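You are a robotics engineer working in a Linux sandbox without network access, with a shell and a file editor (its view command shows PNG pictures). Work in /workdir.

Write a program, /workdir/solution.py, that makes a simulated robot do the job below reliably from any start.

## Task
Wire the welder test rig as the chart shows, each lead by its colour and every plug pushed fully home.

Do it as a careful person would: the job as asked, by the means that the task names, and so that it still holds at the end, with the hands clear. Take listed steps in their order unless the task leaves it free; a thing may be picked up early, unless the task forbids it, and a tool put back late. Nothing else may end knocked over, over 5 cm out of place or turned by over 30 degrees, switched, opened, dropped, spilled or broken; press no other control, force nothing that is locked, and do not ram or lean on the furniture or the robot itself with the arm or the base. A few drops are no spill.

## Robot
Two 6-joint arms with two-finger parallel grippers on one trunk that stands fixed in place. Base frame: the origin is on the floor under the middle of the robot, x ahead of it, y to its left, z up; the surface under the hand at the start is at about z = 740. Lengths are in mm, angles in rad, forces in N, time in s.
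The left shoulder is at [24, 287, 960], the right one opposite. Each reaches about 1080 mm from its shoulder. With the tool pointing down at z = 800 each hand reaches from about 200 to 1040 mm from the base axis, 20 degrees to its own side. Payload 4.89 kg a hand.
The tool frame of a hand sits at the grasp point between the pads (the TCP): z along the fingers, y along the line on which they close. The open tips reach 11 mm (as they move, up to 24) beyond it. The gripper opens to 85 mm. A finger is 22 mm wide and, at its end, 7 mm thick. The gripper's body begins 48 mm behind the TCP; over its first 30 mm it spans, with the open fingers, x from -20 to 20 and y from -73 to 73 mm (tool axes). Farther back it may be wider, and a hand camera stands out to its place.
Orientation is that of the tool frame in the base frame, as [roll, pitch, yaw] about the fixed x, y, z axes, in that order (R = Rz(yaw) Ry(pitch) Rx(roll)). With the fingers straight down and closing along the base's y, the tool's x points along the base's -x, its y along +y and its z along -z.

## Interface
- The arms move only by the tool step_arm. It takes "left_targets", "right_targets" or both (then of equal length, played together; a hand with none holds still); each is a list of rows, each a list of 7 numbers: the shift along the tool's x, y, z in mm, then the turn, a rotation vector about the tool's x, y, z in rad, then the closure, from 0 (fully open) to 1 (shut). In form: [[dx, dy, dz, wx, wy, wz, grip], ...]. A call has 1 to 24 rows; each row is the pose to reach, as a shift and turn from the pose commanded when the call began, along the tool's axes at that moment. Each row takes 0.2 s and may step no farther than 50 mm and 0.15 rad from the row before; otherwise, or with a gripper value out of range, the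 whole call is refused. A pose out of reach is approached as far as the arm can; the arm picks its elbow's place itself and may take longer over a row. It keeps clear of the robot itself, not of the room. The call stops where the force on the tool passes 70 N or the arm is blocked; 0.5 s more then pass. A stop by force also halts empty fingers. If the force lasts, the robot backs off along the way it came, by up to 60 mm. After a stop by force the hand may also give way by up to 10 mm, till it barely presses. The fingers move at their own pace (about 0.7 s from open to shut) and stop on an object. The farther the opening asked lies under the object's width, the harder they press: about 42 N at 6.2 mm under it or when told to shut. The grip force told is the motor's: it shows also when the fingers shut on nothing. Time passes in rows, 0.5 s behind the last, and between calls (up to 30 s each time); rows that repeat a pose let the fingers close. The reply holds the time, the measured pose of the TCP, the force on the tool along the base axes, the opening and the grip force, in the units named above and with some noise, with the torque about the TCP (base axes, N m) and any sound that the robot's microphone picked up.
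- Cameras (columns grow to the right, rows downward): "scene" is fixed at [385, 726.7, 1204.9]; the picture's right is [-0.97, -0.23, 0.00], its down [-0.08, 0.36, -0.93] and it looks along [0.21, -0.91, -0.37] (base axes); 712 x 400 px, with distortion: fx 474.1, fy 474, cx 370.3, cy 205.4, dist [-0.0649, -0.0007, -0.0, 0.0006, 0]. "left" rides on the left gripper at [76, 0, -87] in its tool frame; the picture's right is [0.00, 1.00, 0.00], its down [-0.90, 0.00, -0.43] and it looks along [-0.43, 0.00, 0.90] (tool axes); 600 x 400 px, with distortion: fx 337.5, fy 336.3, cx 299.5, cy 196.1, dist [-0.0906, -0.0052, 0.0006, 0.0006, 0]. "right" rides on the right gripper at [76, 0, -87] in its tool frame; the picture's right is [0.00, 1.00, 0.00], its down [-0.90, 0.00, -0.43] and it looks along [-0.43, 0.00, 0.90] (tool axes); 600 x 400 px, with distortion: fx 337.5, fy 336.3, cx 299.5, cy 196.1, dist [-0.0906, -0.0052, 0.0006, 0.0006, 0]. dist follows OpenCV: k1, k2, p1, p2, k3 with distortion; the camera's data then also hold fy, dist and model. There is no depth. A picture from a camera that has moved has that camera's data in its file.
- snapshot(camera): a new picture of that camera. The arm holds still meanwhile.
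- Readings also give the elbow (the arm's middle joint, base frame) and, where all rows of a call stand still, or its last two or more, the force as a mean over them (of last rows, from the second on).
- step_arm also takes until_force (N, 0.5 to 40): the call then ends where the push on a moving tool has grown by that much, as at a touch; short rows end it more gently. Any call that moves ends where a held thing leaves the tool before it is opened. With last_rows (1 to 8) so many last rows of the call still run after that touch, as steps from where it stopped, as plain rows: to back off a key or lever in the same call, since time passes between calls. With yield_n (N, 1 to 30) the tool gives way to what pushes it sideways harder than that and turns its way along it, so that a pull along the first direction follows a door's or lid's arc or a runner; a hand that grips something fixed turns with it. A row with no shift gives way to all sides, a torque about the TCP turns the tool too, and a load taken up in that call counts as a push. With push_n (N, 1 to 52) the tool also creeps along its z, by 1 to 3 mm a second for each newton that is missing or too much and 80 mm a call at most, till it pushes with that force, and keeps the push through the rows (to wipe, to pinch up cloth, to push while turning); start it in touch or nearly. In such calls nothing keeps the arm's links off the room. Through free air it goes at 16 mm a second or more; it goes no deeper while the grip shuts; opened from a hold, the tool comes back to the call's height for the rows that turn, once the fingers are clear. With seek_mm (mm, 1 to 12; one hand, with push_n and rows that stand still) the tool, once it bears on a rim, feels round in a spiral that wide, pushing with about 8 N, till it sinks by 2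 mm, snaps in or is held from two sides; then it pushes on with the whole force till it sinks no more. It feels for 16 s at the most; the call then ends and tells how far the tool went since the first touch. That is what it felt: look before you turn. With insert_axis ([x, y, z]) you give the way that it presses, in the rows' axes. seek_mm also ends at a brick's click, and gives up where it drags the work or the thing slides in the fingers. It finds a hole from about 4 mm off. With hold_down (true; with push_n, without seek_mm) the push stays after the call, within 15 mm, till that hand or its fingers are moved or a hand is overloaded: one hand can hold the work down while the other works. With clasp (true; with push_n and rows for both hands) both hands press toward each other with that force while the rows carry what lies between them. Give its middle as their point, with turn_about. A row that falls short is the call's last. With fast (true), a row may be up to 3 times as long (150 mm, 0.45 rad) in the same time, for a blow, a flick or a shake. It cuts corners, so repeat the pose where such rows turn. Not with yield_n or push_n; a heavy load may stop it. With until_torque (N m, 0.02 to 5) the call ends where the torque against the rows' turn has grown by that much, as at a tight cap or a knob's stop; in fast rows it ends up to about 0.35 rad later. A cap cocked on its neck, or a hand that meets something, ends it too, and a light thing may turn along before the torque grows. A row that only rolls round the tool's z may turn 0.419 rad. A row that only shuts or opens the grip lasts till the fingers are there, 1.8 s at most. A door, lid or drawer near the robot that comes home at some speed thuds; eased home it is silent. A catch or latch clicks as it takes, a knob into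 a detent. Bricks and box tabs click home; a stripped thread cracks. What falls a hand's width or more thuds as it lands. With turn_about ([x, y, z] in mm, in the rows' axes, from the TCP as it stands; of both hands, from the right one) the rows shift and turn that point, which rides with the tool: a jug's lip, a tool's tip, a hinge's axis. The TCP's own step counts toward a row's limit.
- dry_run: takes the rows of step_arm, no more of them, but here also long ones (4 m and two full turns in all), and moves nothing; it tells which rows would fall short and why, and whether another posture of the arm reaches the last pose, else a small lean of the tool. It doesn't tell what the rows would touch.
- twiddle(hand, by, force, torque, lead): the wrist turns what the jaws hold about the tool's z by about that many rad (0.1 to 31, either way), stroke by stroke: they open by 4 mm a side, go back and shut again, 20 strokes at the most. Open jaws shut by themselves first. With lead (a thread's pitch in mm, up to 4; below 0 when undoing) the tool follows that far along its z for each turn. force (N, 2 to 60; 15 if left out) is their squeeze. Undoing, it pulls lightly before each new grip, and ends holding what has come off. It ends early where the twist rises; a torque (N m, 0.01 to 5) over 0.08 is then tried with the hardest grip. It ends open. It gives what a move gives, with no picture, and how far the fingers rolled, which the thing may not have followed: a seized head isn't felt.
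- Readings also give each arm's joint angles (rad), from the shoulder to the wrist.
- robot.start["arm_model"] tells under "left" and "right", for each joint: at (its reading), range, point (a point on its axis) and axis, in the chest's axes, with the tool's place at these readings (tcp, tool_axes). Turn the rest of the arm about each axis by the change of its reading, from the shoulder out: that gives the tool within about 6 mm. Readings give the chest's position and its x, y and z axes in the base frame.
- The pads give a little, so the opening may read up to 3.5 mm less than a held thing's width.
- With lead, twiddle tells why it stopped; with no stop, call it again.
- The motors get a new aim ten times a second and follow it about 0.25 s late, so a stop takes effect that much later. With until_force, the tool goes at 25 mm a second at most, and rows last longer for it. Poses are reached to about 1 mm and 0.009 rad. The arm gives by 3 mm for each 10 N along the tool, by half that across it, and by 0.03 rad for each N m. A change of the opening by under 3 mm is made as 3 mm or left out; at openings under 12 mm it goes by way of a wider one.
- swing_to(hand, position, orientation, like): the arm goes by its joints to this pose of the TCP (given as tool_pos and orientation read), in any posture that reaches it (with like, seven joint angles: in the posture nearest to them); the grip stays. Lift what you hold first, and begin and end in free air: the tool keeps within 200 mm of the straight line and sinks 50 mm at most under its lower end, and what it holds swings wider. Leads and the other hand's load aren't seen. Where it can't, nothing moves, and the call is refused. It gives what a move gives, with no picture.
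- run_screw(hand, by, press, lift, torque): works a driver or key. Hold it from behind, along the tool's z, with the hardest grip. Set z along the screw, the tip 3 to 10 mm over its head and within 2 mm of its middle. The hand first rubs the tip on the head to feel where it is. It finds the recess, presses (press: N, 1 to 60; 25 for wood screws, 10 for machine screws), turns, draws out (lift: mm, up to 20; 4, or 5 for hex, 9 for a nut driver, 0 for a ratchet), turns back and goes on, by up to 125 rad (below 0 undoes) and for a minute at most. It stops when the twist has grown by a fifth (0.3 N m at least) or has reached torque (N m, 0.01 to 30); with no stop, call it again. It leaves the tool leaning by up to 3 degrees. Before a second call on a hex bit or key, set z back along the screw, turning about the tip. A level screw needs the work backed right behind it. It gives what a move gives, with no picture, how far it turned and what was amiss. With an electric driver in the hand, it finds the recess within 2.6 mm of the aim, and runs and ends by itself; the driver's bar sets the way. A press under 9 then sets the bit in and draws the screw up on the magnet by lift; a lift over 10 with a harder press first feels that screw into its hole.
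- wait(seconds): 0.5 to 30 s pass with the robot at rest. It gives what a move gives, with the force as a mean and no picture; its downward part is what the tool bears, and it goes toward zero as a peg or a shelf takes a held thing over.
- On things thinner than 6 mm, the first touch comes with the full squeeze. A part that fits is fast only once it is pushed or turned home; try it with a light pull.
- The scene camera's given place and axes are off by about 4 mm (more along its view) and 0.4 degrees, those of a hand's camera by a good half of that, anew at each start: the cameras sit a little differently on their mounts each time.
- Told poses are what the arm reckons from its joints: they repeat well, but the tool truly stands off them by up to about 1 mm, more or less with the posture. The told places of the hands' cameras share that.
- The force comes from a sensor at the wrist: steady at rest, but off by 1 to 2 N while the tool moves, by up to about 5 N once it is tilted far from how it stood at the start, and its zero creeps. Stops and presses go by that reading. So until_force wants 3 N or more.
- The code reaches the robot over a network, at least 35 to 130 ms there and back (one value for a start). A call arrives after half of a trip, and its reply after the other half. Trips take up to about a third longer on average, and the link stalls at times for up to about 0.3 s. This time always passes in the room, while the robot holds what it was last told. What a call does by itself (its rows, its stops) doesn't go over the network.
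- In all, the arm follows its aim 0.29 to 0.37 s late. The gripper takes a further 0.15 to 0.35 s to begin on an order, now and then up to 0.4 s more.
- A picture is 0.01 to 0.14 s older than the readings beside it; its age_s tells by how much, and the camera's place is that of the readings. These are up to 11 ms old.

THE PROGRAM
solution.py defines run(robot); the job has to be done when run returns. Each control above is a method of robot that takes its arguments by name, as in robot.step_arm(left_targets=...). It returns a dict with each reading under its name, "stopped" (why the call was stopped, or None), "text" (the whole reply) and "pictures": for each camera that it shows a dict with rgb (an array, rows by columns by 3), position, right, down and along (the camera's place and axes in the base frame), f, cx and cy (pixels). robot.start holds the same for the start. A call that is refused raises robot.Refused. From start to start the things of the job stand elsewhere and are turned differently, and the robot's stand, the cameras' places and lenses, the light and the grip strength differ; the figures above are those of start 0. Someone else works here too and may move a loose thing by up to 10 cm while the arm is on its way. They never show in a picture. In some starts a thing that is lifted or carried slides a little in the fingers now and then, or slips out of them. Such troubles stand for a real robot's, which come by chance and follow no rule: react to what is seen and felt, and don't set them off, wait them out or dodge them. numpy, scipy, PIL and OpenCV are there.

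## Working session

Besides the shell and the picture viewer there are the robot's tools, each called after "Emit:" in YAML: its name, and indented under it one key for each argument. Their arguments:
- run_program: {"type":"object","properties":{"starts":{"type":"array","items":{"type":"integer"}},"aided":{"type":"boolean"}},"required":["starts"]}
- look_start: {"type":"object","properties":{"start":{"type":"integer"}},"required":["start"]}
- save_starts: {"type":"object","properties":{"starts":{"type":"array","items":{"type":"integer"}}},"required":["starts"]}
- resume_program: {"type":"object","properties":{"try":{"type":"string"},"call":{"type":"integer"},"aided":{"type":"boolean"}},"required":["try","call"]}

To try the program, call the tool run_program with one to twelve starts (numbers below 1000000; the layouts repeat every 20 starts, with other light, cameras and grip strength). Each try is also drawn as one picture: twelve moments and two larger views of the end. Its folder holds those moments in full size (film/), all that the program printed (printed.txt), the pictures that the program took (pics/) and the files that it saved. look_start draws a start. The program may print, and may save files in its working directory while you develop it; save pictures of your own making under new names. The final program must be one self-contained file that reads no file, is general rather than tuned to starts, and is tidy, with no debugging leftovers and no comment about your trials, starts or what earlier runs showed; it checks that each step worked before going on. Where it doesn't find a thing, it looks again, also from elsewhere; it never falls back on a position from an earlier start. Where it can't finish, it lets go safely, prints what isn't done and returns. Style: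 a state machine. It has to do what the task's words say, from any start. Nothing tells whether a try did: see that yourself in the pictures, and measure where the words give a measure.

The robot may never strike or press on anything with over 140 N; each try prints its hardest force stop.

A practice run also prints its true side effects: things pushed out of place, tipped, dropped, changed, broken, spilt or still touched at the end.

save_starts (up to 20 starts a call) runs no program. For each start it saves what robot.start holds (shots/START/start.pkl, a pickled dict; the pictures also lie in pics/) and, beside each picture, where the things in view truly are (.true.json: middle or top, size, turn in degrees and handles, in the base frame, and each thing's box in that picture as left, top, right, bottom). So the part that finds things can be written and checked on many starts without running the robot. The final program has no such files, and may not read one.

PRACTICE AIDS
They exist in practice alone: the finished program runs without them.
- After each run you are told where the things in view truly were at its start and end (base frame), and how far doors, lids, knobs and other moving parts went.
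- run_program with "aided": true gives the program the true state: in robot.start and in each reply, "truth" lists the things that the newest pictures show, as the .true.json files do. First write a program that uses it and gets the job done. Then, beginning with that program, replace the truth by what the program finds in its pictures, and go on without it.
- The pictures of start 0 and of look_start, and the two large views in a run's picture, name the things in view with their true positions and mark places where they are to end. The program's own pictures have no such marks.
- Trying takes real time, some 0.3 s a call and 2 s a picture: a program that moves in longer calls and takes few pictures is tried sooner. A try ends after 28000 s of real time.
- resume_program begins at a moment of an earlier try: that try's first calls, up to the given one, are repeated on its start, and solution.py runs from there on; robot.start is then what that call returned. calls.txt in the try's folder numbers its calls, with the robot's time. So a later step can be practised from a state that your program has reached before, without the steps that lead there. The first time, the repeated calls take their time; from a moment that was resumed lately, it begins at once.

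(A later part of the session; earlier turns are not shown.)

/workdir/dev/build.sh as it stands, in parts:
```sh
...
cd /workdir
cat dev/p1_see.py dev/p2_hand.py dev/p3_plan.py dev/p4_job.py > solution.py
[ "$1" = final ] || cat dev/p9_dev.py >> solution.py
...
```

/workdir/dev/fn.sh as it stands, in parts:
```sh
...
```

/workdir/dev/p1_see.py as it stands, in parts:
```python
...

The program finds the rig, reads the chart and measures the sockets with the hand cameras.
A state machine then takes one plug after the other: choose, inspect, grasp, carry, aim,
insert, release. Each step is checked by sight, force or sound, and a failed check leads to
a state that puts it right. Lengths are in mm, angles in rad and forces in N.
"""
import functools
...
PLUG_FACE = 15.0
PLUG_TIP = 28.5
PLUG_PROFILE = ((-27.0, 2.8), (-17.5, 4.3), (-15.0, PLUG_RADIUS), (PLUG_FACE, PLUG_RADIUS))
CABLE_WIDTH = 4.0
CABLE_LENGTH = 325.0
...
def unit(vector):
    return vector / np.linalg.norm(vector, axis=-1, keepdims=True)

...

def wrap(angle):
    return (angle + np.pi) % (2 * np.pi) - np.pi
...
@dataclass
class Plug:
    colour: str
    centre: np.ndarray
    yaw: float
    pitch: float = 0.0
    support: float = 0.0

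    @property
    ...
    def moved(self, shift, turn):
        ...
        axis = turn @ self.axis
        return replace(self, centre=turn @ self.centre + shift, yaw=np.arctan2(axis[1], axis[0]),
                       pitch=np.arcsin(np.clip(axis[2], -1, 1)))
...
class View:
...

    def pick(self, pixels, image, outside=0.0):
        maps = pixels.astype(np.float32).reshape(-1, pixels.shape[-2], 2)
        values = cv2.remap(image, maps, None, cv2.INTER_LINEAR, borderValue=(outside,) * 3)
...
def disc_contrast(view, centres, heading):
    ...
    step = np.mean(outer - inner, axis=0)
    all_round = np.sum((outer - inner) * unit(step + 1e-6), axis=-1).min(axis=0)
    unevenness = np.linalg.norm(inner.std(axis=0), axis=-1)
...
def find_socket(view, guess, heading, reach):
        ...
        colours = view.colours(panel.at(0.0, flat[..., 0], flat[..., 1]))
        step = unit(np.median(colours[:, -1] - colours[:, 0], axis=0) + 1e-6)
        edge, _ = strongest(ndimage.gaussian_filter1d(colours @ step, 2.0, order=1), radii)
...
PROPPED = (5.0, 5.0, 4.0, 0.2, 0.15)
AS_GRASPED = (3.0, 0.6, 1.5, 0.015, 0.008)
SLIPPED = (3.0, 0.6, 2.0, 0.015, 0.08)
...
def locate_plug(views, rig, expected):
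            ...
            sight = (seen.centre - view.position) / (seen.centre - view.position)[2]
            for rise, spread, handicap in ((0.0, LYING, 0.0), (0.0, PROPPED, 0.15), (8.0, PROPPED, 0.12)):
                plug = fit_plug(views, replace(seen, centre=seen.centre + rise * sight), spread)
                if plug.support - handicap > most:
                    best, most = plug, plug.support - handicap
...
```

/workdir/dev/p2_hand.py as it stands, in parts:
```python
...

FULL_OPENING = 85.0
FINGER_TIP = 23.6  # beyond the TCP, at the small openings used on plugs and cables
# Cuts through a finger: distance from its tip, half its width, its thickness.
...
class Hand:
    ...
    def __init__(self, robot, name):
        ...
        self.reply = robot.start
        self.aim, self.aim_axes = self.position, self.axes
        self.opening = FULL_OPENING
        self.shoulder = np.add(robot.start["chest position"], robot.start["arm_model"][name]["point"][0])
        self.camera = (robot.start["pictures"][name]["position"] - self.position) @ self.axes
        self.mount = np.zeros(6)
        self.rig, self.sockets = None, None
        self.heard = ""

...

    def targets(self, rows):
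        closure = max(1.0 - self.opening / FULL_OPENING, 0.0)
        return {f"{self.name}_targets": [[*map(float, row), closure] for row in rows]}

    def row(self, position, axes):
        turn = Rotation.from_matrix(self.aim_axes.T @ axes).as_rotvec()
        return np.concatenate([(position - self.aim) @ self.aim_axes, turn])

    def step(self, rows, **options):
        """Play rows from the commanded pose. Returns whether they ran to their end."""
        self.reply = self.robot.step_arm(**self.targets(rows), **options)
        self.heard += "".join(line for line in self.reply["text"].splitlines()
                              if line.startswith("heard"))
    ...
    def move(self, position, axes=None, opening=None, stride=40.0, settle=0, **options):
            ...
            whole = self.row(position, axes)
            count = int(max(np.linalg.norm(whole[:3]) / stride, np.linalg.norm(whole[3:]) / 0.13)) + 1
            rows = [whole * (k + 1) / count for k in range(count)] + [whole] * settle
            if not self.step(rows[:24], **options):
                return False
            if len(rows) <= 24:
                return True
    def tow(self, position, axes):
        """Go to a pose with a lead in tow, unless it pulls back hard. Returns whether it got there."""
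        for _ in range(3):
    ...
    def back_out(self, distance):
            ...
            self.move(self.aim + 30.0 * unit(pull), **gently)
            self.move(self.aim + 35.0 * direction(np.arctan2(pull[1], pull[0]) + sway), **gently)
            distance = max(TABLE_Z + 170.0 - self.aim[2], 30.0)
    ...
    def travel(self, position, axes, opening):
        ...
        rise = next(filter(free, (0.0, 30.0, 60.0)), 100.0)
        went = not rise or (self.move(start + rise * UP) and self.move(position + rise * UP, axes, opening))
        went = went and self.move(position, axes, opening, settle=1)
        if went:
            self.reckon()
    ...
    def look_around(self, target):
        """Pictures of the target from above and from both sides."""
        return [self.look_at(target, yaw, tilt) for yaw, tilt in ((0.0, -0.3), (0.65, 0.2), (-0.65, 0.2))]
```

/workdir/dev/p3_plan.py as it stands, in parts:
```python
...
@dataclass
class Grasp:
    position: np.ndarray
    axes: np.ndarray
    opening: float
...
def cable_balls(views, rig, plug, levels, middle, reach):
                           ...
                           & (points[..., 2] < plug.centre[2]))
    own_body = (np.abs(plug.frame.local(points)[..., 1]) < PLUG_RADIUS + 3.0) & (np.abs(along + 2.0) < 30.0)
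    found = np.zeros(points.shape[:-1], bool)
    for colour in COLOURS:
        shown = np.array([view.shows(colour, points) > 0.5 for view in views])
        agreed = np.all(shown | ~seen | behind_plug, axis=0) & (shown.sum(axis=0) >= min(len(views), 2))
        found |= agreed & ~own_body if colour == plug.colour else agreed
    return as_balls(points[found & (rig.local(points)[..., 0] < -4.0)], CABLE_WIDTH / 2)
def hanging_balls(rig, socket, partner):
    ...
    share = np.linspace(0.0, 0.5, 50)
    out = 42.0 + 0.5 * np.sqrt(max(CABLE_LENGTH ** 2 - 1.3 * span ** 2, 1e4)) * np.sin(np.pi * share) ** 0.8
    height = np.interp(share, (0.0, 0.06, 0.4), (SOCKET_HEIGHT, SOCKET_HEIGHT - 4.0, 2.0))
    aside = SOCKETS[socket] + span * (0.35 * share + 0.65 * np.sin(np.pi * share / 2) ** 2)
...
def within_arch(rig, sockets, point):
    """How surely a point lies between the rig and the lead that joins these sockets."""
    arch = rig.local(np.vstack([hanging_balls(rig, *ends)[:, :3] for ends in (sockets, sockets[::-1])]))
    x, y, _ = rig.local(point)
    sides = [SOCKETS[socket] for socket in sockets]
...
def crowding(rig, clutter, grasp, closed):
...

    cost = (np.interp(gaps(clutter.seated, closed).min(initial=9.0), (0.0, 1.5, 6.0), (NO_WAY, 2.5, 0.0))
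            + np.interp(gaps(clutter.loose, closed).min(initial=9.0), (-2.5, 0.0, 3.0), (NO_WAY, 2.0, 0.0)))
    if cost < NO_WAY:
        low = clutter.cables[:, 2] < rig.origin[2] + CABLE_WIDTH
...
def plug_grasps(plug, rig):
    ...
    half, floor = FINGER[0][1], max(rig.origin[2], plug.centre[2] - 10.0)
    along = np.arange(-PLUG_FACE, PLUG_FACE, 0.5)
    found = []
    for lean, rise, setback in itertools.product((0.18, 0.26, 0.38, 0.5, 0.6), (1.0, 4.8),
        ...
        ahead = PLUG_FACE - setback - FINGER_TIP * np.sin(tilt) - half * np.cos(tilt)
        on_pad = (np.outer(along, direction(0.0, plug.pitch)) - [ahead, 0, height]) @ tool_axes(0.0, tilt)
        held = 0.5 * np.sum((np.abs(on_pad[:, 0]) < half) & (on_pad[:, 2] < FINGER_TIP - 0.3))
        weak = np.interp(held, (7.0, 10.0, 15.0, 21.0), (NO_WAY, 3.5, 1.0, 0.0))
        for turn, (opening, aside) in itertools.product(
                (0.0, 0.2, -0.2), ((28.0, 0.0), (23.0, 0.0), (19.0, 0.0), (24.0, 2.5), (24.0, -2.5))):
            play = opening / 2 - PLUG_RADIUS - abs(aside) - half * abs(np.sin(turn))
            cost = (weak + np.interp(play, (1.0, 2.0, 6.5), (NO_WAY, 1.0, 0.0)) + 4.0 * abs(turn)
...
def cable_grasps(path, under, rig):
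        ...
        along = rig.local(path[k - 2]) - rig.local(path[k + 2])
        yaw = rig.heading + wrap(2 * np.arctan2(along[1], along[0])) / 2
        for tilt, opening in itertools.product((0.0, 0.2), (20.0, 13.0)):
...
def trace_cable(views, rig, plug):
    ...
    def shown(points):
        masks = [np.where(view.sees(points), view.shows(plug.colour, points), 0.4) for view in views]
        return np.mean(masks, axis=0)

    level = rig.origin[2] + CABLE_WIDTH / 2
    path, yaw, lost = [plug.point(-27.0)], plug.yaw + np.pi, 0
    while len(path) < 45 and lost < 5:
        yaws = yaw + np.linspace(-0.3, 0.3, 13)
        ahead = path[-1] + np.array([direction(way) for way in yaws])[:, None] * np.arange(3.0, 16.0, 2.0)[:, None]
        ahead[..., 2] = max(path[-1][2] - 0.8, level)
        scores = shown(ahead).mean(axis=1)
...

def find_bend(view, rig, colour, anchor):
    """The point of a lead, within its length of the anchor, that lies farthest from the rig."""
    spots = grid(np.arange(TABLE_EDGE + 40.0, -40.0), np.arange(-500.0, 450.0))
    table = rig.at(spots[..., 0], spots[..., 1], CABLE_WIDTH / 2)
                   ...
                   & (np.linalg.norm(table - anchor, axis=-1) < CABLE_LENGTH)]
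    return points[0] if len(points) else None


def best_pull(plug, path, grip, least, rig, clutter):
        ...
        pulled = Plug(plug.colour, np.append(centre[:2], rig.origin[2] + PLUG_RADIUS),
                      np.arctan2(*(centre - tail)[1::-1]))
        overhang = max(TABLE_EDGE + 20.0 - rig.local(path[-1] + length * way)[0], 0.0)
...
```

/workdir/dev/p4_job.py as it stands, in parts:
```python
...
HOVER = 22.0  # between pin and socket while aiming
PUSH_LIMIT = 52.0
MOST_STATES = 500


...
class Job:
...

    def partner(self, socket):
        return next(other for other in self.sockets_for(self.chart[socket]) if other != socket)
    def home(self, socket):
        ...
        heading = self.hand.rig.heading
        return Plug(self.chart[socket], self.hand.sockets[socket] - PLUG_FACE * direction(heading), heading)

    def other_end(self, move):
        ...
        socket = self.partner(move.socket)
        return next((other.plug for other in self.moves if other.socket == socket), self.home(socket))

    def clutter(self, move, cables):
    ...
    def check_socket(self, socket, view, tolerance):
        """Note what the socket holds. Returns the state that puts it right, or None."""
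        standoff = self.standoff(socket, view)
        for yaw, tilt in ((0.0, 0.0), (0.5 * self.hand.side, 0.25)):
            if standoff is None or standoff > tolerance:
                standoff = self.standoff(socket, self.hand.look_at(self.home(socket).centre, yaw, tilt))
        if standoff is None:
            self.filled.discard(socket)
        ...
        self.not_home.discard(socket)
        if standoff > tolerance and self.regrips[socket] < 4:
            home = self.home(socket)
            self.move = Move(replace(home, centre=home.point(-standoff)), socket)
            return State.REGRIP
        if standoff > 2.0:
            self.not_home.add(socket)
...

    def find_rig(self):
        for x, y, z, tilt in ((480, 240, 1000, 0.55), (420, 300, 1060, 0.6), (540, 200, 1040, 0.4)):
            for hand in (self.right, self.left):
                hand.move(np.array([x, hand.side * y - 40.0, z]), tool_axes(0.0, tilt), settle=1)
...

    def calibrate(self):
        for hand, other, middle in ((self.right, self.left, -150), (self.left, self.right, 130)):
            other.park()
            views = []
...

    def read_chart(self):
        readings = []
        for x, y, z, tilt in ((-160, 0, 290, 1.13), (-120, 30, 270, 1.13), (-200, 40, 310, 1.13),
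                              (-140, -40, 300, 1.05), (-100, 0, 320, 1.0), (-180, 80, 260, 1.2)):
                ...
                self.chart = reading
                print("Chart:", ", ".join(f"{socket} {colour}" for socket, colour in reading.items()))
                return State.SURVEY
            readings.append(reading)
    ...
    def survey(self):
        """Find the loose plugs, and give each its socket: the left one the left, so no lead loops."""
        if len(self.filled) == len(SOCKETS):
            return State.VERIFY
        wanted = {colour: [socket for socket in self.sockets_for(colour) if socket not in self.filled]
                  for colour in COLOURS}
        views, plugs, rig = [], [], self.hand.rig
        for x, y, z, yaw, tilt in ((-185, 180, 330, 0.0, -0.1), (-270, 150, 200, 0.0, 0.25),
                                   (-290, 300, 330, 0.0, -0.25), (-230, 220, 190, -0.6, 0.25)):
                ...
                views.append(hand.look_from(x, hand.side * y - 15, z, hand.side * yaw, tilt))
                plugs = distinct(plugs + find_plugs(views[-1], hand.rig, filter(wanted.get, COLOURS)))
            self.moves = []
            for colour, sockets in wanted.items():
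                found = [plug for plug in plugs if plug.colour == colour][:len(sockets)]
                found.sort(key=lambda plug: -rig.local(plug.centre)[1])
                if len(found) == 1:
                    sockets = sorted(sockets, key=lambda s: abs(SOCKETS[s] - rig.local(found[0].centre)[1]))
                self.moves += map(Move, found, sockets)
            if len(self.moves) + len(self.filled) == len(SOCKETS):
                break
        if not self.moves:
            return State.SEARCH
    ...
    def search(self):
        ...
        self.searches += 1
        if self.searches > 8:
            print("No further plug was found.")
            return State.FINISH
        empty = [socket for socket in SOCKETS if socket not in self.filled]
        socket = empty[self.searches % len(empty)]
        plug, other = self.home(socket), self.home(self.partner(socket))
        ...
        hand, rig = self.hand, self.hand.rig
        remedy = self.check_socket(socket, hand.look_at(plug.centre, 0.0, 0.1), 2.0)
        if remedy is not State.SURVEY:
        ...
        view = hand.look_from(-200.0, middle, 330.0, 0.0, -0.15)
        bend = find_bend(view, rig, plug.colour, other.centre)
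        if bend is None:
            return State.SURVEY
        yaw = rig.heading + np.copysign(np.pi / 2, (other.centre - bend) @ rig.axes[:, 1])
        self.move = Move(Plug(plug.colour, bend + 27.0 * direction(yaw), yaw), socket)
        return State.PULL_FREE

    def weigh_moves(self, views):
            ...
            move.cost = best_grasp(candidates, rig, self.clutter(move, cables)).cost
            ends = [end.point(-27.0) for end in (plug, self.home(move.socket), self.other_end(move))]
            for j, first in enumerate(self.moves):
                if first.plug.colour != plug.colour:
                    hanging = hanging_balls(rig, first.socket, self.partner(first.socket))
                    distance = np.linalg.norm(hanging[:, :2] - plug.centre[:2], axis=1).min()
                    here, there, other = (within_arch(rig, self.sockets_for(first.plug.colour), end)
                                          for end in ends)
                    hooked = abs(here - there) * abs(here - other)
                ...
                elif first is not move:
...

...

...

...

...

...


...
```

```bash
cd /workdir && python - <<'EOF'
import re
def sub(fn, pairs):
    s=open(fn).read()
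    for a,b in pairs:
        assert s.count(a)==1,(fn,a,s.count(a))
        s=s.replace(a,b)
    open(fn,'w').write(s)

sub('dev/p1_see.py',[
('''The program finds the rig, reads the chart and measures the sockets with the hand cameras.
A state machine then takes one plug after the other: choose, inspect, grasp, carry, aim,
insert, release. Each step is checked by sight, force or sound, and a failed check leads to
a state that puts it right. Lengths are in mm, angles in rad and forces in N.
''','''The program is a state machine, see Job. It gets to know the rig with the hand cameras:

    FIND_RIG -> CALIBRATE -> READ_CHART

takes one plug after the other:

    SURVEY -> CHOOSE -> INSPECT -> GRASP -> CARRY -> AIM -> ENTER -> PUSH -> RELEASE

and ends with VERIFY -> FINISH. Each step is checked by sight, force or sound. A failed check
leads back to SURVEY, or to a state that puts it right: SEARCH, PULL_FREE, REGRIP or PUT_DOWN.

Lengths are in mm, angles in rad and forces in N.
'''),
('return vector / np.linalg.norm(vector, axis=-1, keepdims=True)','return vector / np.maximum(np.linalg.norm(vector, axis=-1, keepdims=True), 1e-9)'),
('unit(step + 1e-6)','unit(step)'),
('unit(np.median(colours[:, -1] - colours[:, 0], axis=0) + 1e-6)','unit(np.median(colours[:, -1] - colours[:, 0], axis=0))'),
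('AS_GRASPED = (3.0, 0.6, 1.5,','AS_GRASPED = (3.0, 0.6, 1.0,'),
('''            for rise, spread, handicap in ((0.0, LYING, 0.0), (0.0, PROPPED, 0.15), (8.0, PROPPED, 0.12)):
''','''            for rise, spread, handicap in ((0.0, LYING, 0.0), (0.0, PROPPED, 0.15),
                                           (8.0, PROPPED, 0.12)):
'''),
('''def wrap(angle):''','''def heading_of(vector):
    return np.arctan2(vector[1], vector[0])


def wrap(angle):'''),
('yaw=np.arctan2(axis[1], axis[0]),','yaw=heading_of(axis),'),
('''class Plug:
    colour: str''','''class Plug:
    """A plug's pose: the middle of its barrel and the way that its pin points."""
    colour: str'''),
('    support: float = 0.0\n','    support: float = 0.0  # how well the pictures bear this pose out, from 0 to 1\n'),
('''    def pick(self, pixels, image, outside=0.0):
''','''    @staticmethod
    def pick(pixels, image, outside=0.0):
'''),
])

sub('dev/p2_hand.py',[
('''        self.shoulder = np.add(robot.start["chest position"], robot.start["arm_model"][name]["point"][0])
''','''        self.shoulder = np.add(robot.start["chest position"],
                               robot.start["arm_model"][name]["point"][0])
'''),
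('''        self.aim, self.aim_axes = self.position, self.axes
        self.opening = FULL_OPENING
''','''        self.aim, self.aim_axes = self.position, self.axes  # the commanded pose
        self.opening = FULL_OPENING  # the commanded opening
'''),
('''        self.mount = np.zeros(6)
        self.rig, self.sockets = None, None
''','''        self.mount = np.zeros(6)  # the correction to the camera's told place
        self.rig, self.sockets = None, None  # as this hand measures them
'''),
('''            count = int(max(np.linalg.norm(whole[:3]) / stride, np.linalg.norm(whole[3:]) / 0.13)) + 1
''','''            shift, turn = np.linalg.norm(whole.reshape(2, 3), axis=1)
            count = int(max(shift / stride, turn / MOST_TURN)) + 1
'''),
('''            if not self.step(rows[:24], **options):
                return False
            if len(rows) <= 24:''','''            if not self.step(rows[:MOST_ROWS], **options):
                return False
            if len(rows) <= MOST_ROWS:'''),
('''FULL_OPENING = 85.0
''','''MOST_ROWS = 24  # in a call
MOST_TURN = 0.13  # in a row
FULL_OPENING = 85.0
'''),
('''"""Go to a pose with a lead in tow, unless it pulls back hard. Returns whether it got there."""''','''"""Go to a pose with a lead in tow. Returns False if the lead holds the hand back."""'''),
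('direction(np.arctan2(pull[1], pull[0]) + sway)','direction(heading_of(pull) + sway)'),
('''        went = not rise or (self.move(start + rise * UP) and self.move(position + rise * UP, axes, opening))
''','''        went = not rise or (self.move(start + rise * UP)
                            and self.move(position + rise * UP, axes, opening))
'''),
('''        return [self.look_at(target, yaw, tilt) for yaw, tilt in ((0.0, -0.3), (0.65, 0.2), (-0.65, 0.2))]
''','''        return [self.look_at(target, yaw, tilt)
                for yaw, tilt in ((0.0, -0.3), (0.65, 0.2), (-0.65, 0.2))]
'''),
('''    def targets(self, rows):
        closure = max(1.0 - self.opening / FULL_OPENING, 0.0)
        return {f"{self.name}_targets": [[*map(float, row), closure] for row in rows]}

    def row(self, position, axes):
''','''    def row(self, position, axes):
        """The shift and turn from the commanded pose to this one."""
'''),
('''        self.reply = self.robot.step_arm(**self.targets(rows), **options)
''','''        closure = max(1.0 - self.opening / FULL_OPENING, 0.0)
        options[f"{self.name}_targets"] = [[*map(float, row), closure] for row in rows]
        self.reply = self.robot.step_arm(**options)
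'''),
])

sub('dev/p3_plan.py',[
('''class Grasp:
    position''','''class Grasp:
    """A pose of the hand, the opening with which it comes there, and how risky that is."""
    position'''),
('''    own_body = (np.abs(plug.frame.local(points)[..., 1]) < PLUG_RADIUS + 3.0) & (np.abs(along + 2.0) < 30.0)
''','''    own_body = ((np.abs(plug.frame.local(points)[..., 1]) < PLUG_RADIUS + 3.0)
                & (np.abs(along + 2.0) < 30.0))
'''),
('''        agreed = np.all(shown | ~seen | behind_plug, axis=0) & (shown.sum(axis=0) >= min(len(views), 2))
''','''        agreed = (np.all(shown | ~seen | behind_plug, axis=0)
                  & (shown.sum(axis=0) >= min(len(views), 2)))
'''),
('''    out = 42.0 + 0.5 * np.sqrt(max(CABLE_LENGTH ** 2 - 1.3 * span ** 2, 1e4)) * np.sin(np.pi * share) ** 0.8
''','''    bulge = 0.5 * np.sqrt(max(CABLE_LENGTH ** 2 - 1.3 * span ** 2, 1e4))
    out = PLUG_FACE + PLUG_TAIL + bulge * np.sin(np.pi * share) ** 0.8
'''),
('''    arch = rig.local(np.vstack([hanging_balls(rig, *ends)[:, :3] for ends in (sockets, sockets[::-1])]))
''','''    halves = hanging_balls(rig, *sockets), hanging_balls(rig, *sockets[::-1])
    arch = rig.local(np.vstack(halves)[:, :3])
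'''),
('''    cost = (np.interp(gaps(clutter.seated, closed).min(initial=9.0), (0.0, 1.5, 6.0), (NO_WAY, 2.5, 0.0))
            + np.interp(gaps(clutter.loose, closed).min(initial=9.0), (-2.5, 0.0, 3.0), (NO_WAY, 2.0, 0.0)))
''','''    to_seated = gaps(clutter.seated, closed).min(initial=9.0)
    to_loose = gaps(clutter.loose, closed).min(initial=9.0)
    cost = (np.interp(to_seated, (0.0, 1.5, 6.0), (NO_WAY, 2.5, 0.0))
            + np.interp(to_loose, (-2.5, 0.0, 3.0), (NO_WAY, 2.0, 0.0)))
'''),
('''    along = np.arange(-PLUG_FACE, PLUG_FACE, 0.5)
''','''    barrel = np.outer(np.arange(-PLUG_FACE, PLUG_FACE, 0.5), direction(0.0, plug.pitch))
    jaws = ((28.0, 0.0), (23.0, 0.0), (19.0, 0.0), (24.0, 2.5), (24.0, -2.5))
'''),
('''        on_pad = (np.outer(along, direction(0.0, plug.pitch)) - [ahead, 0, height]) @ tool_axes(0.0, tilt)
''','''        on_pad = (barrel - [ahead, 0.0, height]) @ tool_axes(0.0, tilt)
'''),
('''        for turn, (opening, aside) in itertools.product(
                (0.0, 0.2, -0.2), ((28.0, 0.0), (23.0, 0.0), (19.0, 0.0), (24.0, 2.5), (24.0, -2.5))):
''','''        for turn, (opening, aside) in itertools.product((0.0, 0.2, -0.2), jaws):
'''),
('wrap(2 * np.arctan2(along[1], along[0])) / 2','wrap(2 * heading_of(along)) / 2'),
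('''        masks = [np.where(view.sees(points), view.shows(plug.colour, points), 0.4) for view in views]
        return np.mean(masks, axis=0)
''','''        return np.mean([np.where(view.sees(points), view.shows(plug.colour, points), 0.4)
                        for view in views], axis=0)
'''),
('plug.point(-27.0)], plug.yaw','plug.point(-PLUG_TAIL)], plug.yaw'),
('''        ahead = path[-1] + np.array([direction(way) for way in yaws])[:, None] * np.arange(3.0, 16.0, 2.0)[:, None]
''','''        ways = np.array([direction(way) for way in yaws])
        ahead = path[-1] + ways[:, None] * np.arange(3.0, 16.0, 2.0)[:, None]
'''),
('''def find_bend(view, rig, colour, anchor):
    """The point of a lead, within its length of the anchor, that lies farthest from the rig."""
''','''def guess_free_end(view, rig, colour, anchor):
    """Where a lead's unseen plug may be, by following the lead away from its anchor, or None."""
    def plug_at(tail, yaw):
        return Plug(colour, tail + PLUG_TAIL * direction(yaw), yaw)

'''),
('''    return points[0] if len(points) else None
''','''    if not len(points):
        return None
    bend = points[0]
    to_anchor = rig.heading + np.copysign(np.pi / 2, (anchor - bend) @ rig.axes[:, 1])
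    path = trace_cable([view], rig, plug_at(bend, to_anchor))[:-10]
    return plug_at(path[-1], heading_of(path[-1] - path[-3])) if len(path) > 3 else None
'''),
('np.arctan2(*(centre - tail)[1::-1]))','heading_of(centre - tail))'),
])
sub('dev/p1_see.py',[
('''PLUG_TIP = 28.5
PLUG_PROFILE = ((-27.0, 2.8),''','''PLUG_TIP = 28.5
PLUG_TAIL = 27.0
PLUG_PROFILE = ((-PLUG_TAIL, 2.8),'''),
])

sub('dev/p4_job.py',[
('''        return Plug(self.chart[socket], self.hand.sockets[socket] - PLUG_FACE * direction(heading), heading)
''','''        centre = self.hand.sockets[socket] - PLUG_FACE * direction(heading)
        return Plug(self.chart[socket], centre, heading)
'''),
('''        return next((other.plug for other in self.moves if other.socket == socket), self.home(socket))
''','''        loose = (other.plug for other in self.moves if other.socket == socket)
        return next(loose, self.home(socket))
'''),
('''        standoff = self.standoff(socket, view)
        for yaw, tilt in ((0.0, 0.0), (0.5 * self.hand.side, 0.25)):
            if standoff is None or standoff > tolerance:
                standoff = self.standoff(socket, self.hand.look_at(self.home(socket).centre, yaw, tilt))
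''','''        home, standoff = self.home(socket), self.standoff(socket, view)
        for yaw, tilt in ((0.0, 0.0), (0.5 * self.hand.side, 0.25)):
            if standoff is None or standoff > tolerance:
                standoff = self.standoff(socket, self.hand.look_at(home.centre, yaw, tilt))
'''),
('''        if standoff > tolerance and self.regrips[socket] < 4:
            home = self.home(socket)
''','''        if standoff > tolerance and self.regrips[socket] < MOST_REGRIPS:
'''),
('if standoff > 2.0:','if standoff > HOME_WITHIN:'),
('hand.look_at(plug.centre, 0.0, 0.1), 2.0)','hand.look_at(plug.centre, 0.0, 0.1), HOME_WITHIN)'),
('hand.look(), 2.0 if snapped else 0.7)','hand.look(), HOME_WITHIN if snapped else 0.7)'),
('self.check_socket(socket, view, 2.0)','self.check_socket(socket, view, HOME_WITHIN)'),
('''PUSH_LIMIT = 52.0
MOST_STATES = 500
''','''HOME_WITHIN = 2.0  # how far off home a seated plug may seem to stand
PUSH_LIMIT = 52.0
MOST_REGRIPS = 4  # of each plug
MOST_SEARCHES = 8
MOST_STATES = 500
'''),
('if self.searches > 8:','if self.searches > MOST_SEARCHES:'),
('''                print("Chart:", ", ".join(f"{socket} {colour}" for socket, colour in reading.items()))
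''','''                print("Chart:", ", ".join(map(" ".join, reading.items())))
'''),
('''        """Find the loose plugs, and give each its socket: the left one the left, so no lead loops."""
        if len(self.filled) == len(SOCKETS):
            return State.VERIFY
        wanted = {colour: [socket for socket in self.sockets_for(colour) if socket not in self.filled]
                  for colour in COLOURS}
        views, plugs, rig = [], [], self.hand.rig
''','''        """Find the loose plugs, looking from more places as long as some are missing."""
        empty = self.empty_sockets()
        if not empty:
            return State.VERIFY
        colours = [colour for colour in COLOURS if colour in map(self.chart.get, empty)]
        views, plugs = [], []
'''),
('''                plugs = distinct(plugs + find_plugs(views[-1], hand.rig, filter(wanted.get, COLOURS)))
            self.moves = []
            for colour, sockets in wanted.items():
                found = [plug for plug in plugs if plug.colour == colour][:len(sockets)]
                found.sort(key=lambda plug: -rig.local(plug.centre)[1])
                if len(found) == 1:
                    sockets = sorted(sockets, key=lambda s: abs(SOCKETS[s] - rig.local(found[0].centre)[1]))
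                self.moves += map(Move, found, sockets)
            if len(self.moves) + len(self.filled) == len(SOCKETS):
                break
''','''                plugs = distinct(plugs + find_plugs(views[-1], hand.rig, colours))
            self.moves = [move for colour in colours for move in self.assign(plugs, colour)]
            if len(self.moves) == len(empty):
                break
'''),
('''        empty = [socket for socket in SOCKETS if socket not in self.filled]
        socket = empty''','''        empty = self.empty_sockets()
        socket = empty'''),
('''        bend = find_bend(view, rig, plug.colour, other.centre)
        if bend is None:
            return State.SURVEY
        yaw = rig.heading + np.copysign(np.pi / 2, (other.centre - bend) @ rig.axes[:, 1])
        self.move = Move(Plug(plug.colour, bend + 27.0 * direction(yaw), yaw), socket)
        return State.PULL_FREE
''','''        guess = guess_free_end(view, rig, plug.colour, other.centre)
        if guess is None:
            return State.SURVEY
        self.move = Move(guess, socket)
        return State.PULL_FREE

    def assign(self, plugs, colour):
        """Give the plugs of a lead their sockets: the left one the left, so the lead won't loop."""
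        def aside(plug):
            return self.hand.rig.local(plug.centre)[1]

        sockets = [socket for socket in self.empty_sockets() if self.chart[socket] == colour]
        found = [plug for plug in plugs if plug.colour == colour][:len(sockets)]
        if len(found) == 1:
            sockets.sort(key=lambda socket: abs(SOCKETS[socket] - aside(found[0])))
        return map(Move, sorted(found, key=aside, reverse=True), sockets)
'''),
('''    def partner(self, socket):''','''    def empty_sockets(self):
        return [socket for socket in SOCKETS if socket not in self.filled]

    def partner(self, socket):'''),
('''            ends = [end.point(-27.0) for end in (plug, self.home(move.socket), self.other_end(move))]
            for j, first in enumerate(self.moves):
                if first.plug.colour != plug.colour:
                    hanging = hanging_balls(rig, first.socket, self.partner(first.socket))
                    distance = np.linalg.norm(hanging[:, :2] - plug.centre[:2], axis=1).min()
                    here, there, other = (within_arch(rig, self.sockets_for(first.plug.colour), end)
                                          for end in ends)
                    hooked = abs(here - there) * abs(here - other)
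                    harm[i, j] = 0.4 * NO_WAY * (ramp(distance, 45.0, 15.0) + hooked)
                    if np.linalg.norm(self.home(first.socket).centre - plug.centre) < 100.0:
                        seated = Clutter(plug_balls([self.home(first.socket)]), NO_BALLS, NO_BALLS)
                        harm[i, j] += (best_grasp(candidates, rig, seated).cost - best_grasp(
                            candidates, rig, Clutter(NO_BALLS, NO_BALLS, NO_BALLS)).cost)
                elif first is not move:
                    tail = plug.frame.local(self.home(first.socket).point(-40.0))
                    clearance = tail[1] * np.sign(SOCKETS[first.socket] - SOCKETS[move.socket])
                    harm[i, j] = (2.0 * NO_WAY * ramp(clearance, 70.0, 10.0)
                                  + 2.0 * ramp(np.linalg.norm(tail), 200.0, 320.0))
        for move, total in zip(self.moves, harm_if_first(harm)):
            move.harm = total + (0.0 if self.partner(move.socket) in self.filled else 1.0)

    def choose(self):
        move = self.move = min(self.moves, key=lambda move: move.harm + move.cost + self.failed(move.plug))
''','''            for j, first in enumerate(self.moves):
                if first.plug.colour != plug.colour:
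                    harm[i, j] = self.harm_by_other_lead(move, first, candidates)
                elif first is not move:
                    harm[i, j] = self.harm_by_other_end(move, first)
        for move, total in zip(self.moves, harm_if_first(harm)):
            move.harm = total + (0.0 if self.partner(move.socket) in self.filled else 1.0)

    def harm_by_other_lead(self, move, first, candidates):
        """What it costs a move if the first one hangs a lead over it or seats a plug above it."""
        rig, plug, seated = self.hand.rig, move.plug, self.home(first.socket)
        hanging = hanging_balls(rig, first.socket, self.partner(first.socket))
        distance = np.linalg.norm(hanging[:, :2] - plug.centre[:2], axis=1).min()
        here, there, other = (
            within_arch(rig, self.sockets_for(seated.colour), end.point(-PLUG_TAIL))
            for end in (plug, self.home(move.socket), self.other_end(move)))
        hooked = abs(here - there) * abs(here - other)
        harm = 0.4 * NO_WAY * (ramp(distance, 45.0, 15.0) + hooked)
        if np.linalg.norm(seated.centre - plug.centre) < 100.0:
            after, before = (best_grasp(candidates, rig, Clutter(balls, NO_BALLS, NO_BALLS))
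                             for balls in (plug_balls([seated]), NO_BALLS))
            harm += after.cost - before.cost
        return harm

    def harm_by_other_end(self, move, first):
        """What it costs a move if the first one draws their common lead across it or far away."""
        tail = move.plug.frame.local(self.home(first.socket).point(-40.0))
        clearance = tail[1] * np.sign(SOCKETS[first.socket] - SOCKETS[move.socket])
        return (2.0 * NO_WAY * ramp(clearance, 70.0, 10.0)
                + 2.0 * ramp(np.linalg.norm(tail), 200.0, 320.0))

    def choose(self):
        """Go on with the move that promises the least trouble."""
        move = self.move = min(self.moves,
                               key=lambda move: move.harm + move.cost + self.failed(move.plug))
'''),
('''        if hand.width > 2 * PLUG_RADIUS + 1.0 and hand.position[2] + 3.5 < plug.centre[2] + FINGER_TIP:
''','''        cable_caught = hand.width > 2 * PLUG_RADIUS + 1.0
        if cable_caught and hand.position[2] + 3.5 < plug.centre[2] + FINGER_TIP:
'''),
('''    def grasp(self):
''','''    def grasp(self):
        """See that the plug still lies there, and take it by its barrel."""
'''),
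('''        """Draw the plug back from under what is near it, lift it and bring it before its socket."""
''','''        """Draw the plug back from under what is near, lift it and bring it before its socket."""
'''),
('''        back = back - (8.0 if near_rig else 18.0) * plug.axis * (plug.axis @ rig.axes[:, 0] > -0.3)
''','''        if plug.axis @ rig.axes[:, 0] > -0.3:
            back -= (8.0 if near_rig else 18.0) * plug.axis
'''),
('''    def release(self):
''','''    def release(self):
        """Let go and see whether the plug is home, more strictly if it wasn't heard to snap."""
'''),
('''        """Take a plug that stands off in its socket anew: by its barrel, or else from behind it."""
''','''        """Take a plug that stands off in its socket anew: by its barrel and its tail in turn."""
'''),
('''        along, tilt, opening = (-30.5, 0.1, 20.0) if self.regrips[socket] % 2 == 0 else (-4.0, 0.26, 24.0)
''','''        by_barrel = self.regrips[socket] % 2
        along, tilt, opening = (-4.0, 0.26, 24.0) if by_barrel else (-30.5, 0.1, 20.0)
'''),
('''        print("No plug is home in: " + ", ".join(undone) if undone else "The rig is wired as the chart shows.")
''','''        if undone:
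            print("Not done: no plug is home in", ", ".join(undone))
        else:
            print("The rig is wired as the chart shows.")
'''),
('''    def finish(self):
''','''    def finish(self):
        """Lay down what is held, take the hands away and report."""
'''),
('''    def find_rig(self):
''','''    def find_rig(self):
        """Look ahead with both hands till the row of sockets shows."""
'''),
('''    def calibrate(self):
''','''    def calibrate(self):
        """Measure the sockets with each hand, and with them where its camera really sits."""
'''),
('''    def read_chart(self):
''','''    def read_chart(self):
        """Read the chart from one place after the other till two readings agree."""
'''),
])
EOF
dev/build.sh final; awk 'length>100 {print FILENAME": "FNR": "length}' dev/p[1-4]*.py; python -m pyflakes solution.py 2>&1 | head; grep -n "27\.0" solution.py
```

```text
1540 solution.py
dev/p4_job.py: 168: 102
python3.13: No module named pyflakes
44:PLUG_TAIL = 27.0
```

```bash
cd /workdir && python - <<'EOF'
s=open('dev/p4_job.py').read()
a='''                hand.move(np.array([x, hand.side * y - 40.0, z]), tool_axes(0.0, tilt), settle=1)
'''
print(s.split('\n')[167])
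EOF
python - <<'EOF'
import ast,re
src=open('/workdir/solution.py').read(); t=ast.parse(src)
names=[n.name for n in ast.walk(t) if isinstance(n,(ast.FunctionDef,ast.ClassDef))]+[x.id for n in t.body if isinstance(n,ast.Assign) for x in n.targets if isinstance(x,ast.Name)]
for n in names:
    if len(re.findall(r'\b'+n+r'\b',src))<2 and n.upper() not in src: print('unused',n)
for f in ast.walk(t):
    if isinstance(f,ast.FunctionDef):
        st={x.id for x in ast.walk(f) if isinstance(x,ast.Name) and isinstance(x.ctx,ast.Store)}|{a.arg for a in f.args.args}
        ld={x.id for x in ast.walk(f) if isinstance(x,ast.Name) and isinstance(x.ctx,ast.Load)}
        if st-ld-{'_','self'}: print(f.name,st-ld)
EOF
```

```text
        fits = [fit_plug([view], home, IN_SOCKET, replace(home, centre=home.point(-out)), front=False)
```

```bash
cd /workdir && python - <<'EOF'
s=open('dev/p4_job.py').read()
a='''        fits = [fit_plug([view], home, IN_SOCKET, replace(home, centre=home.point(-out)), front=False)
                for out in (0.0, 5.0, 10.0)]
        plug = max(fits, key=lambda fit: fit.support)
'''
b='''        starts = [replace(home, centre=home.point(-out)) for out in (0.0, 5.0, 10.0)]
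        plug = max((fit_plug([view], home, IN_SOCKET, start, front=False) for start in starts),
                   key=lambda fit: fit.support)
'''
assert a in s
open('dev/p4_job.py','w').write(s.replace(a,b))
EOF
dev/build.sh fault; mkdir -p dev_v5 && cp dev/p*.py dev_v5/
```

```text
1682 solution.py
```

Emit:
run_program:
  starts: [21,24,27,33]
  aided: true

```text
start 21: the program ran to its end; ended at 1235 s after 757 calls; force stops 0; side effects: none; picture: runs/013_start21/film.png
truly, at the start (base frame, mm): red test lead middle [510.0, 48.0, 743.0]; red test plug middle [613.0, 102.0, 747.0], turned -84.0 degrees; red test plug middle [622.0, 16.0, 747.0], turned -84.0 degrees; blue test lead middle [541.0, 214.0, 743.0]; blue test plug middle [638.0, 279.0, 747.0], turned -78.0 degrees; blue test plug middle [656.0, 195.0, 747.0], turned -78.0 degrees; green test lead middle [454.0, -290.0, 741.0]; green test plug middle [552.0, -227.0, 747.0], turned -79.0 degrees; green test plug middle [568.0, -310.0, 747.0], turned -79.0 degrees; white test lead middle [586.0, -92.0, 743.0]; white test plug middle [691.0, -42.0, 747.0], turned -87.0 degrees; white test plug middle [696.0, -128.0, 747.0], turned -87.0 degrees; yellow test lead middle [479.0, -118.0, 743.0]; yellow test plug middle [583.0, -66.0, 748.0], turned -86.0 degrees; yellow test plug middle [590.0, -152.0, 747.0], turned -85.0 degrees
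truly, at the end (base frame, mm): red test lead middle [640.0, 84.0, 761.0]; red test plug middle [731.0, 193.0, 782.0], turned -90.0 degrees; red test plug middle [731.0, -25.0, 782.0], turned -90.0 degrees; blue test lead middle [631.0, 62.0, 761.0]; blue test plug middle [731.0, 137.0, 782.0], turned -90.0 degrees; blue test plug middle [731.0, 20.0, 782.0], turned -90.0 degrees; green test lead middle [638.0, -265.0, 760.0]; green test plug middle [731.0, -160.0, 782.0], turned -90.0 degrees; green test plug middle [731.0, -370.0, 782.0], turned -90.0 degrees; white test lead middle [634.0, -164.0, 762.0]; white test plug middle [731.0, -70.0, 782.0], turned -90.0 degrees; white test plug middle [731.0, -260.0, 782.0], turned -90.0 degrees; yellow test lead middle [636.0, -215.0, 761.0]; yellow test plug middle [731.0, -115.0, 782.0], turned -90.0 degrees; yellow test plug middle [731.0, -315.0, 782.0], turned -90.0 degrees; cotton wiping cloth middle [673.0, -673.0, 758.0], its own corners [[627.0, -669.0, 741.0], [680.0, -783.0, 756.0], [615.0, -712.0, 777.0], [748.0, -547.0, 743.0]], 22% lying open
Chart: L red, N blue, 1 blue, 2 red, 3 white, 4 yellow, 5 green, PROBE white, FLASH yellow, EARTH green
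A red plug is in L.
A green plug is in EARTH.
A green plug slipped out of the fingers.
A green plug is in 5.
A yellow plug is in FLASH.
A red plug is in 2.
A white plug is in 3.
A yellow plug slipped out of the fingers.
A yellow plug is in 4.
A white plug is in PROBE.
A blue plug slipped out of the fingers.
A blue plug is in N.
A blue plug is in 1.
The rig is wired as the chart shows.

start 24: the program ran to its end; ended at 1333 s after 795 calls; force stops 0; side effects: none; picture: runs/013_start24/film.png
truly, at the start (base frame, mm): red test lead middle [579.0, 71.0, 743.0]; red test plug middle [701.0, 86.0, 747.0], turned -100.0 degrees; red test plug middle [666.0, 0.0, 748.0], turned -104.0 degrees; blue test lead middle [662.0, 298.0, 743.0]; blue test plug middle [777.0, 282.0, 747.0], turned -120.0 degrees; blue test plug middle [734.0, 207.0, 747.0], turned -120.0 degrees; green test lead middle [588.0, -233.0, 743.0]; green test plug middle [693.0, -182.0, 747.0], turned -86.0 degrees; green test plug middle [699.0, -268.0, 747.0], turned -86.0 degrees; white test lead middle [658.0, 19.0, 743.0]; white test plug middle [774.0, 26.0, 747.0], turned -109.0 degrees; white test plug middle [748.0, -56.0, 747.0], turned -107.0 degrees; yellow test lead middle [677.0, -146.0, 744.0]; yellow test plug middle [791.0, -106.0, 747.0], turned -98.0 degrees; yellow test plug middle [779.0, -191.0, 747.0], turned -98.0 degrees
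truly, at the end (base frame, mm): red test lead middle [739.0, 135.0, 767.0]; red test plug middle [831.0, 243.0, 782.0], turned -90.0 degrees; red test plug middle [831.0, 25.0, 782.0], turned -90.0 degrees; blue test lead middle [727.0, 128.0, 761.0]; blue test plug middle [831.0, 187.0, 782.0], turned -90.0 degrees; blue test plug middle [831.0, 70.0, 782.0], turned -90.0 degrees; green test lead middle [738.0, -216.0, 760.0]; green test plug middle [831.0, -110.0, 782.0], turned -90.0 degrees; green test plug middle [831.0, -320.0, 782.0], turned -90.0 degrees; white test lead middle [734.0, -114.0, 760.0]; white test plug middle [831.0, -20.0, 782.0], turned -90.0 degrees; white test plug middle [831.0, -210.0, 782.0], turned -90.0 degrees; yellow test lead middle [736.0, -163.0, 764.0]; yellow test plug middle [831.0, -65.0, 782.0], turned -90.0 degrees; yellow test plug middle [831.0, -265.0, 782.0], turned -90.0 degrees
Chart: L red, N blue, 1 blue, 2 red, 3 white, 4 yellow, 5 green, PROBE white, FLASH yellow, EARTH green
A green plug is in EARTH.
A green plug is in 5.
A yellow plug slipped out of the fingers.
A yellow plug is in FLASH.
A blue plug is in 1.
A blue plug is in N.
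A white plug is in PROBE.
A white plug slipped out of the fingers.
A white plug is in 3.
A red plug is in 2.
A red plug slipped out of the fingers.
A red plug is in L.
A yellow plug is in 4.
The rig is wired as the chart shows.

start 27: the program ran to its end; ended at 1232 s after 786 calls; force stops 0; side effects: none; picture: runs/013_start27/film.png
truly, at the start (base frame, mm): red test lead middle [673.0, 98.0, 743.0]; red test plug middle [774.0, 157.0, 747.0], turned -81.0 degrees; red test plug middle [786.0, 72.0, 747.0], turned -81.0 degrees; blue test lead middle [556.0, 126.0, 741.0]; blue test plug middle [654.0, 188.0, 747.0], turned -79.0 degrees; blue test plug middle [670.0, 104.0, 748.0], turned -79.0 degrees; green test lead middle [597.0, -154.0, 744.0]; green test plug middle [710.0, -157.0, 747.0], turned -113.0 degrees; green test plug middle [684.0, -234.0, 747.0], turned -113.0 degrees; white test lead middle [696.0, -2.0, 743.0]; white test plug middle [807.0, 34.0, 747.0], turned -94.0 degrees; white test plug middle [800.0, -52.0, 747.0], turned -94.0 degrees; yellow test lead middle [660.0, -155.0, 743.0]; yellow test plug middle [768.0, -112.0, 747.0], turned -90.0 degrees; yellow test plug middle [768.0, -198.0, 747.0], turned -90.0 degrees
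truly, at the end (base frame, mm): red test lead middle [741.0, 135.0, 761.0]; red test plug middle [832.0, 243.0, 782.0], turned -90.0 degrees; red test plug middle [831.0, 25.0, 782.0], turned -90.0 degrees; blue test lead middle [727.0, 128.0, 761.0]; blue test plug middle [831.0, 187.0, 782.0], turned -90.0 degrees; blue test plug middle [831.0, 70.0, 782.0], turned -90.0 degrees; green test lead middle [737.0, -213.0, 762.0]; green test plug middle [831.0, -110.0, 782.0], turned -90.0 degrees; green test plug middle [831.0, -320.0, 782.0], turned -91.0 degrees; white test lead middle [734.0, -115.0, 761.0]; white test plug middle [831.0, -20.0, 782.0], turned -90.0 degrees; white test plug middle [831.0, -210.0, 782.0], turned -90.0 degrees; yellow test lead middle [736.0, -166.0, 762.0]; yellow test plug middle [831.0, -65.0, 782.0], turned -90.0 degrees; yellow test plug middle [831.0, -265.0, 782.0], turned -90.0 degrees
Chart: L red, N blue, 1 blue, 2 red, 3 white, 4 yellow, 5 green, PROBE white, FLASH yellow, EARTH green
A green plug is in 5.
A green plug is in EARTH.
A yellow plug slipped out of the fingers.
A yellow plug is in FLASH.
A red plug is in L.
A white plug is in PROBE.
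A white plug is in 3.
A red plug slipped out of the fingers.
A red plug is in 2.
A blue plug is in 1.
A blue plug slipped out of the fingers.
A blue plug is in N.
A yellow plug is in 4.
The rig is wired as the chart shows.

start 33: the program ran to its end; ended at 1313 s after 795 calls; force stops 0; side effects: none; picture: runs/013_start33/film.png
truly, at the start (base frame, mm): red test lead middle [533.0, 250.0, 743.0]; red test plug middle [649.0, 257.0, 747.0], turned -108.0 degrees; red test plug middle [622.0, 175.0, 747.0], turned -108.0 degrees; blue test lead middle [448.0, 286.0, 740.0]; blue test plug middle [563.0, 305.0, 747.0], turned -102.0 degrees; blue test plug middle [545.0, 223.0, 748.0], turned -101.0 degrees; green test lead middle [572.0, -266.0, 743.0]; green test plug middle [663.0, -193.0, 747.0], turned -73.0 degrees; green test plug middle [688.0, -276.0, 747.0], turned -73.0 degrees; white test lead middle [606.0, 115.0, 748.0]; white test plug middle [698.0, 196.0, 747.0], turned -81.0 degrees; white test plug middle [712.0, 111.0, 747.0], turned -81.0 degrees; yellow test lead middle [589.0, 38.0, 743.0]; yellow test plug middle [705.0, 35.0, 747.0], turned -113.0 degrees; yellow test plug middle [672.0, -44.0, 747.0], turned -113.0 degrees
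truly, at the end (base frame, mm): red test lead middle [638.0, 229.0, 767.0]; red test plug middle [731.0, 343.0, 782.0], turned -89.0 degrees; red test plug middle [731.0, 125.0, 782.0], turned -90.0 degrees; blue test lead middle [628.0, 230.0, 761.0]; blue test plug middle [731.0, 287.0, 782.0], turned -90.0 degrees; blue test plug middle [731.0, 170.0, 782.0], turned -90.0 degrees; green test lead middle [636.0, -115.0, 765.0]; green test plug middle [731.0, -10.0, 782.0], turned -90.0 degrees; green test plug middle [731.0, -220.0, 782.0], turned -90.0 degrees; white test lead middle [637.0, -26.0, 764.0]; white test plug middle [731.0, 80.0, 782.0], turned -90.0 degrees; white test plug middle [731.0, -110.0, 782.0], turned -90.0 degrees; yellow test lead middle [635.0, -65.0, 763.0]; yellow test plug middle [731.0, 35.0, 782.0], turned -90.0 degrees; yellow test plug middle [731.0, -165.0, 782.0], turned -90.0 degrees; cotton wiping cloth middle [673.0, -523.0, 758.0], its own corners [[627.0, -519.0, 741.0], [680.0, -633.0, 756.0], [615.0, -562.0, 777.0], [748.0, -397.0, 743.0]], 22% lying open
Chart: L red, N blue, 1 blue, 2 red, 3 white, 4 yellow, 5 green, PROBE white, FLASH yellow, EARTH green
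A white plug is in PROBE.
A red plug is in L.
A red plug slipped out of the fingers.
A blue plug is in 1.
A yellow plug is in FLASH.
A yellow plug is in 4.
A white plug is in 3.
A green plug slipped out of the fingers.
A green plug is in EARTH.
A green plug is in 5.
A blue plug slipped out of the fingers.
A blue plug is in N.
A red plug is in 2.
The rig is wired as the chart shows.
```

```bash
cd /workdir && python dev/s.py 013_start21 013_start24 013_start27 013_start33 | grep -E "==|views|SEARCH|STOP|TRAVEL|MISM|thud|pop|[4-9][0-9]N|PULL" | cut -c1-300
```

```text
== 013_start21
[336|s75] <PROBE s77 y8 s0.92 c-1.0> PULL_FREE@347s80
[568|s125] <1 s127 y12 s0.96 c8.0> PULL_FREE@579s130
[664|s147] 8views SEARCH@680s155 soNone soNone soNone PULL_FREE@689s159 STOP(pull_free#702)
== 013_start24
[292|s67] <N s69 y42 s0.90 c-1.0> PULL_FREE@303s72
[574|s131] <4 s133 y22 s0.92 c8.0> <L s136 y-10 s0.87 c8.0> PULL_FREE@592s139
[676|s156] 8views SEARCH@692s164 soNone soNone soNone PULL_FREE@701s168 STOP(pull_free#714)
[716|s171] <4 s173 y44 s0.92 c8.0> PULL_FREE@727s176
== 013_start27
[340|s75] <2 s77 y-36 s0.96 c-1.0> PULL_FREE@351s80
[367|s83] 6views <3 s89 y41 s0.94 c-1.0> held d(0.2,-0.2,-0) s0.68 enter7/10N *short5_0* so5.7 so5.8 so5.6 REGRIP@413s97 *short5_1* so5.8 so5.6 so5.8 REGRIP@425s100 snap push9/25N so-0.2
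[442|s101] 6views <2 s107 y-71 s0.95 c-1.0> *drop6* CARRY-FAIL
[667|s150] 8views SEARCH@683s158 soNone soNone soNone PULL_FREE@692s162
[707|s165] <4 s167 y44 s0.97 c8.0> PULL_FREE@718s170
== 013_start33
[296|s67] <4 s69 y44 s0.90 c-1.0> PULL_FREE@307s72
[364|s83] <3 s85 y61 s0.96 c-1.0> held d(-1.0,0.7,0) s0.84 enter7/7N *short5_0* so7.4 so7.0 so7.2 REGRIP@402s93 *short5_1* so7.6 so6.9 so7.1 REGRIP@416s96 snap push16/44N so-0.1
[575|s125] <N s127 y52 s0.87 c8.0> <2 s130 y-53 s0.95 c8.0> PULL_FREE@592s133
[676|s150] 8views SEARCH@692s158 soNone soNone soNone PULL_FREE@701s162 STOP(pull_free#714)
[716|s165] <2 s167 y-58 s0.88 c8.0> PULL_FREE@727s170
```

```bash
cd /workdir && . dev/fn.sh; show 013_start21 699 704; show 013_start24 711 716; python - <<'EOF'
import pickle,cv2,numpy as np
rows=[]
for run,idx in (('013_start21',[158,159,162]),('013_start24',[167,168,171]),('013_start33',[161,162,165])):
    S=pickle.load(open(f'runs/{run}/shots.pkl','rb')); ims=[]
    for i in idx:
        im=S[i]['pic']['rgb'][:,:,::-1].copy(); cv2.putText(im,f"{run[-2:]} {i} {S[i]['state']}",(5,25),0,0.8,(0,0,255),2); ims.append(cv2.resize(im,None,fx=.75,fy=.75,interpolation=cv2.INTER_AREA))
    rows.append(np.hstack(ims))
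cv2.imwrite('tmp/a.png',np.vstack(rows))
EOF
```

```text
      #699 l [569.3  67.9 764.7] F[ 0.1 -0.4  0.1] w19.6   
      #700 l [569.3  67.9 764.7] F[ 0.3  0.  -0.3] w2.3   
      #701 l [569.4  68.  770.6] F[ 0.6 -0.4 -0.6] w2.3   
      #702 l [499.7 128.4 770.9] F[3.  0.  0.1] w2.3  STOP stopped in row 22 (left hand): the force on the tool changed by as much as was asked; the commanded pose now lies on the row's lin 
      #703 l [498.8 127.7 770.3] F[ 0.7  0.3 -0.3] w44.9   
      #704 l [498.3 128.2 870.5] F[ 0.4 -0.6 -0.6] w44.9   
survey call 704 t=1156 shot=162
      #711 r [ 671.7 -185.7  764.5] F[ 0.5 -0.6  1.6] w19.5   
      #712 r [ 671.6 -185.7  764.6] F[ 0.5 -0.5 -0.1] w3.3   
      #713 r [ 671.5 -185.8  769.7] F[ 0.4 -0.3 -0.2] w3.3   
      #714 r [ 599.  -248.7  771. ] F[4.2 0.  0.4] w3.3  STOP stopped in row 20 (right hand): the force on the tool changed by as much as was asked; the commanded pose now lies on the row's li 
      #715 r [ 598.4 -248.4  770.3] F[ 1.   0.3 -0.4] w45.2   
      #716 r [ 597.9 -247.4  870.5] F[ 1.4 -0.4 -0.7] w45.2   
survey call 716 t=1188 shot=171
```

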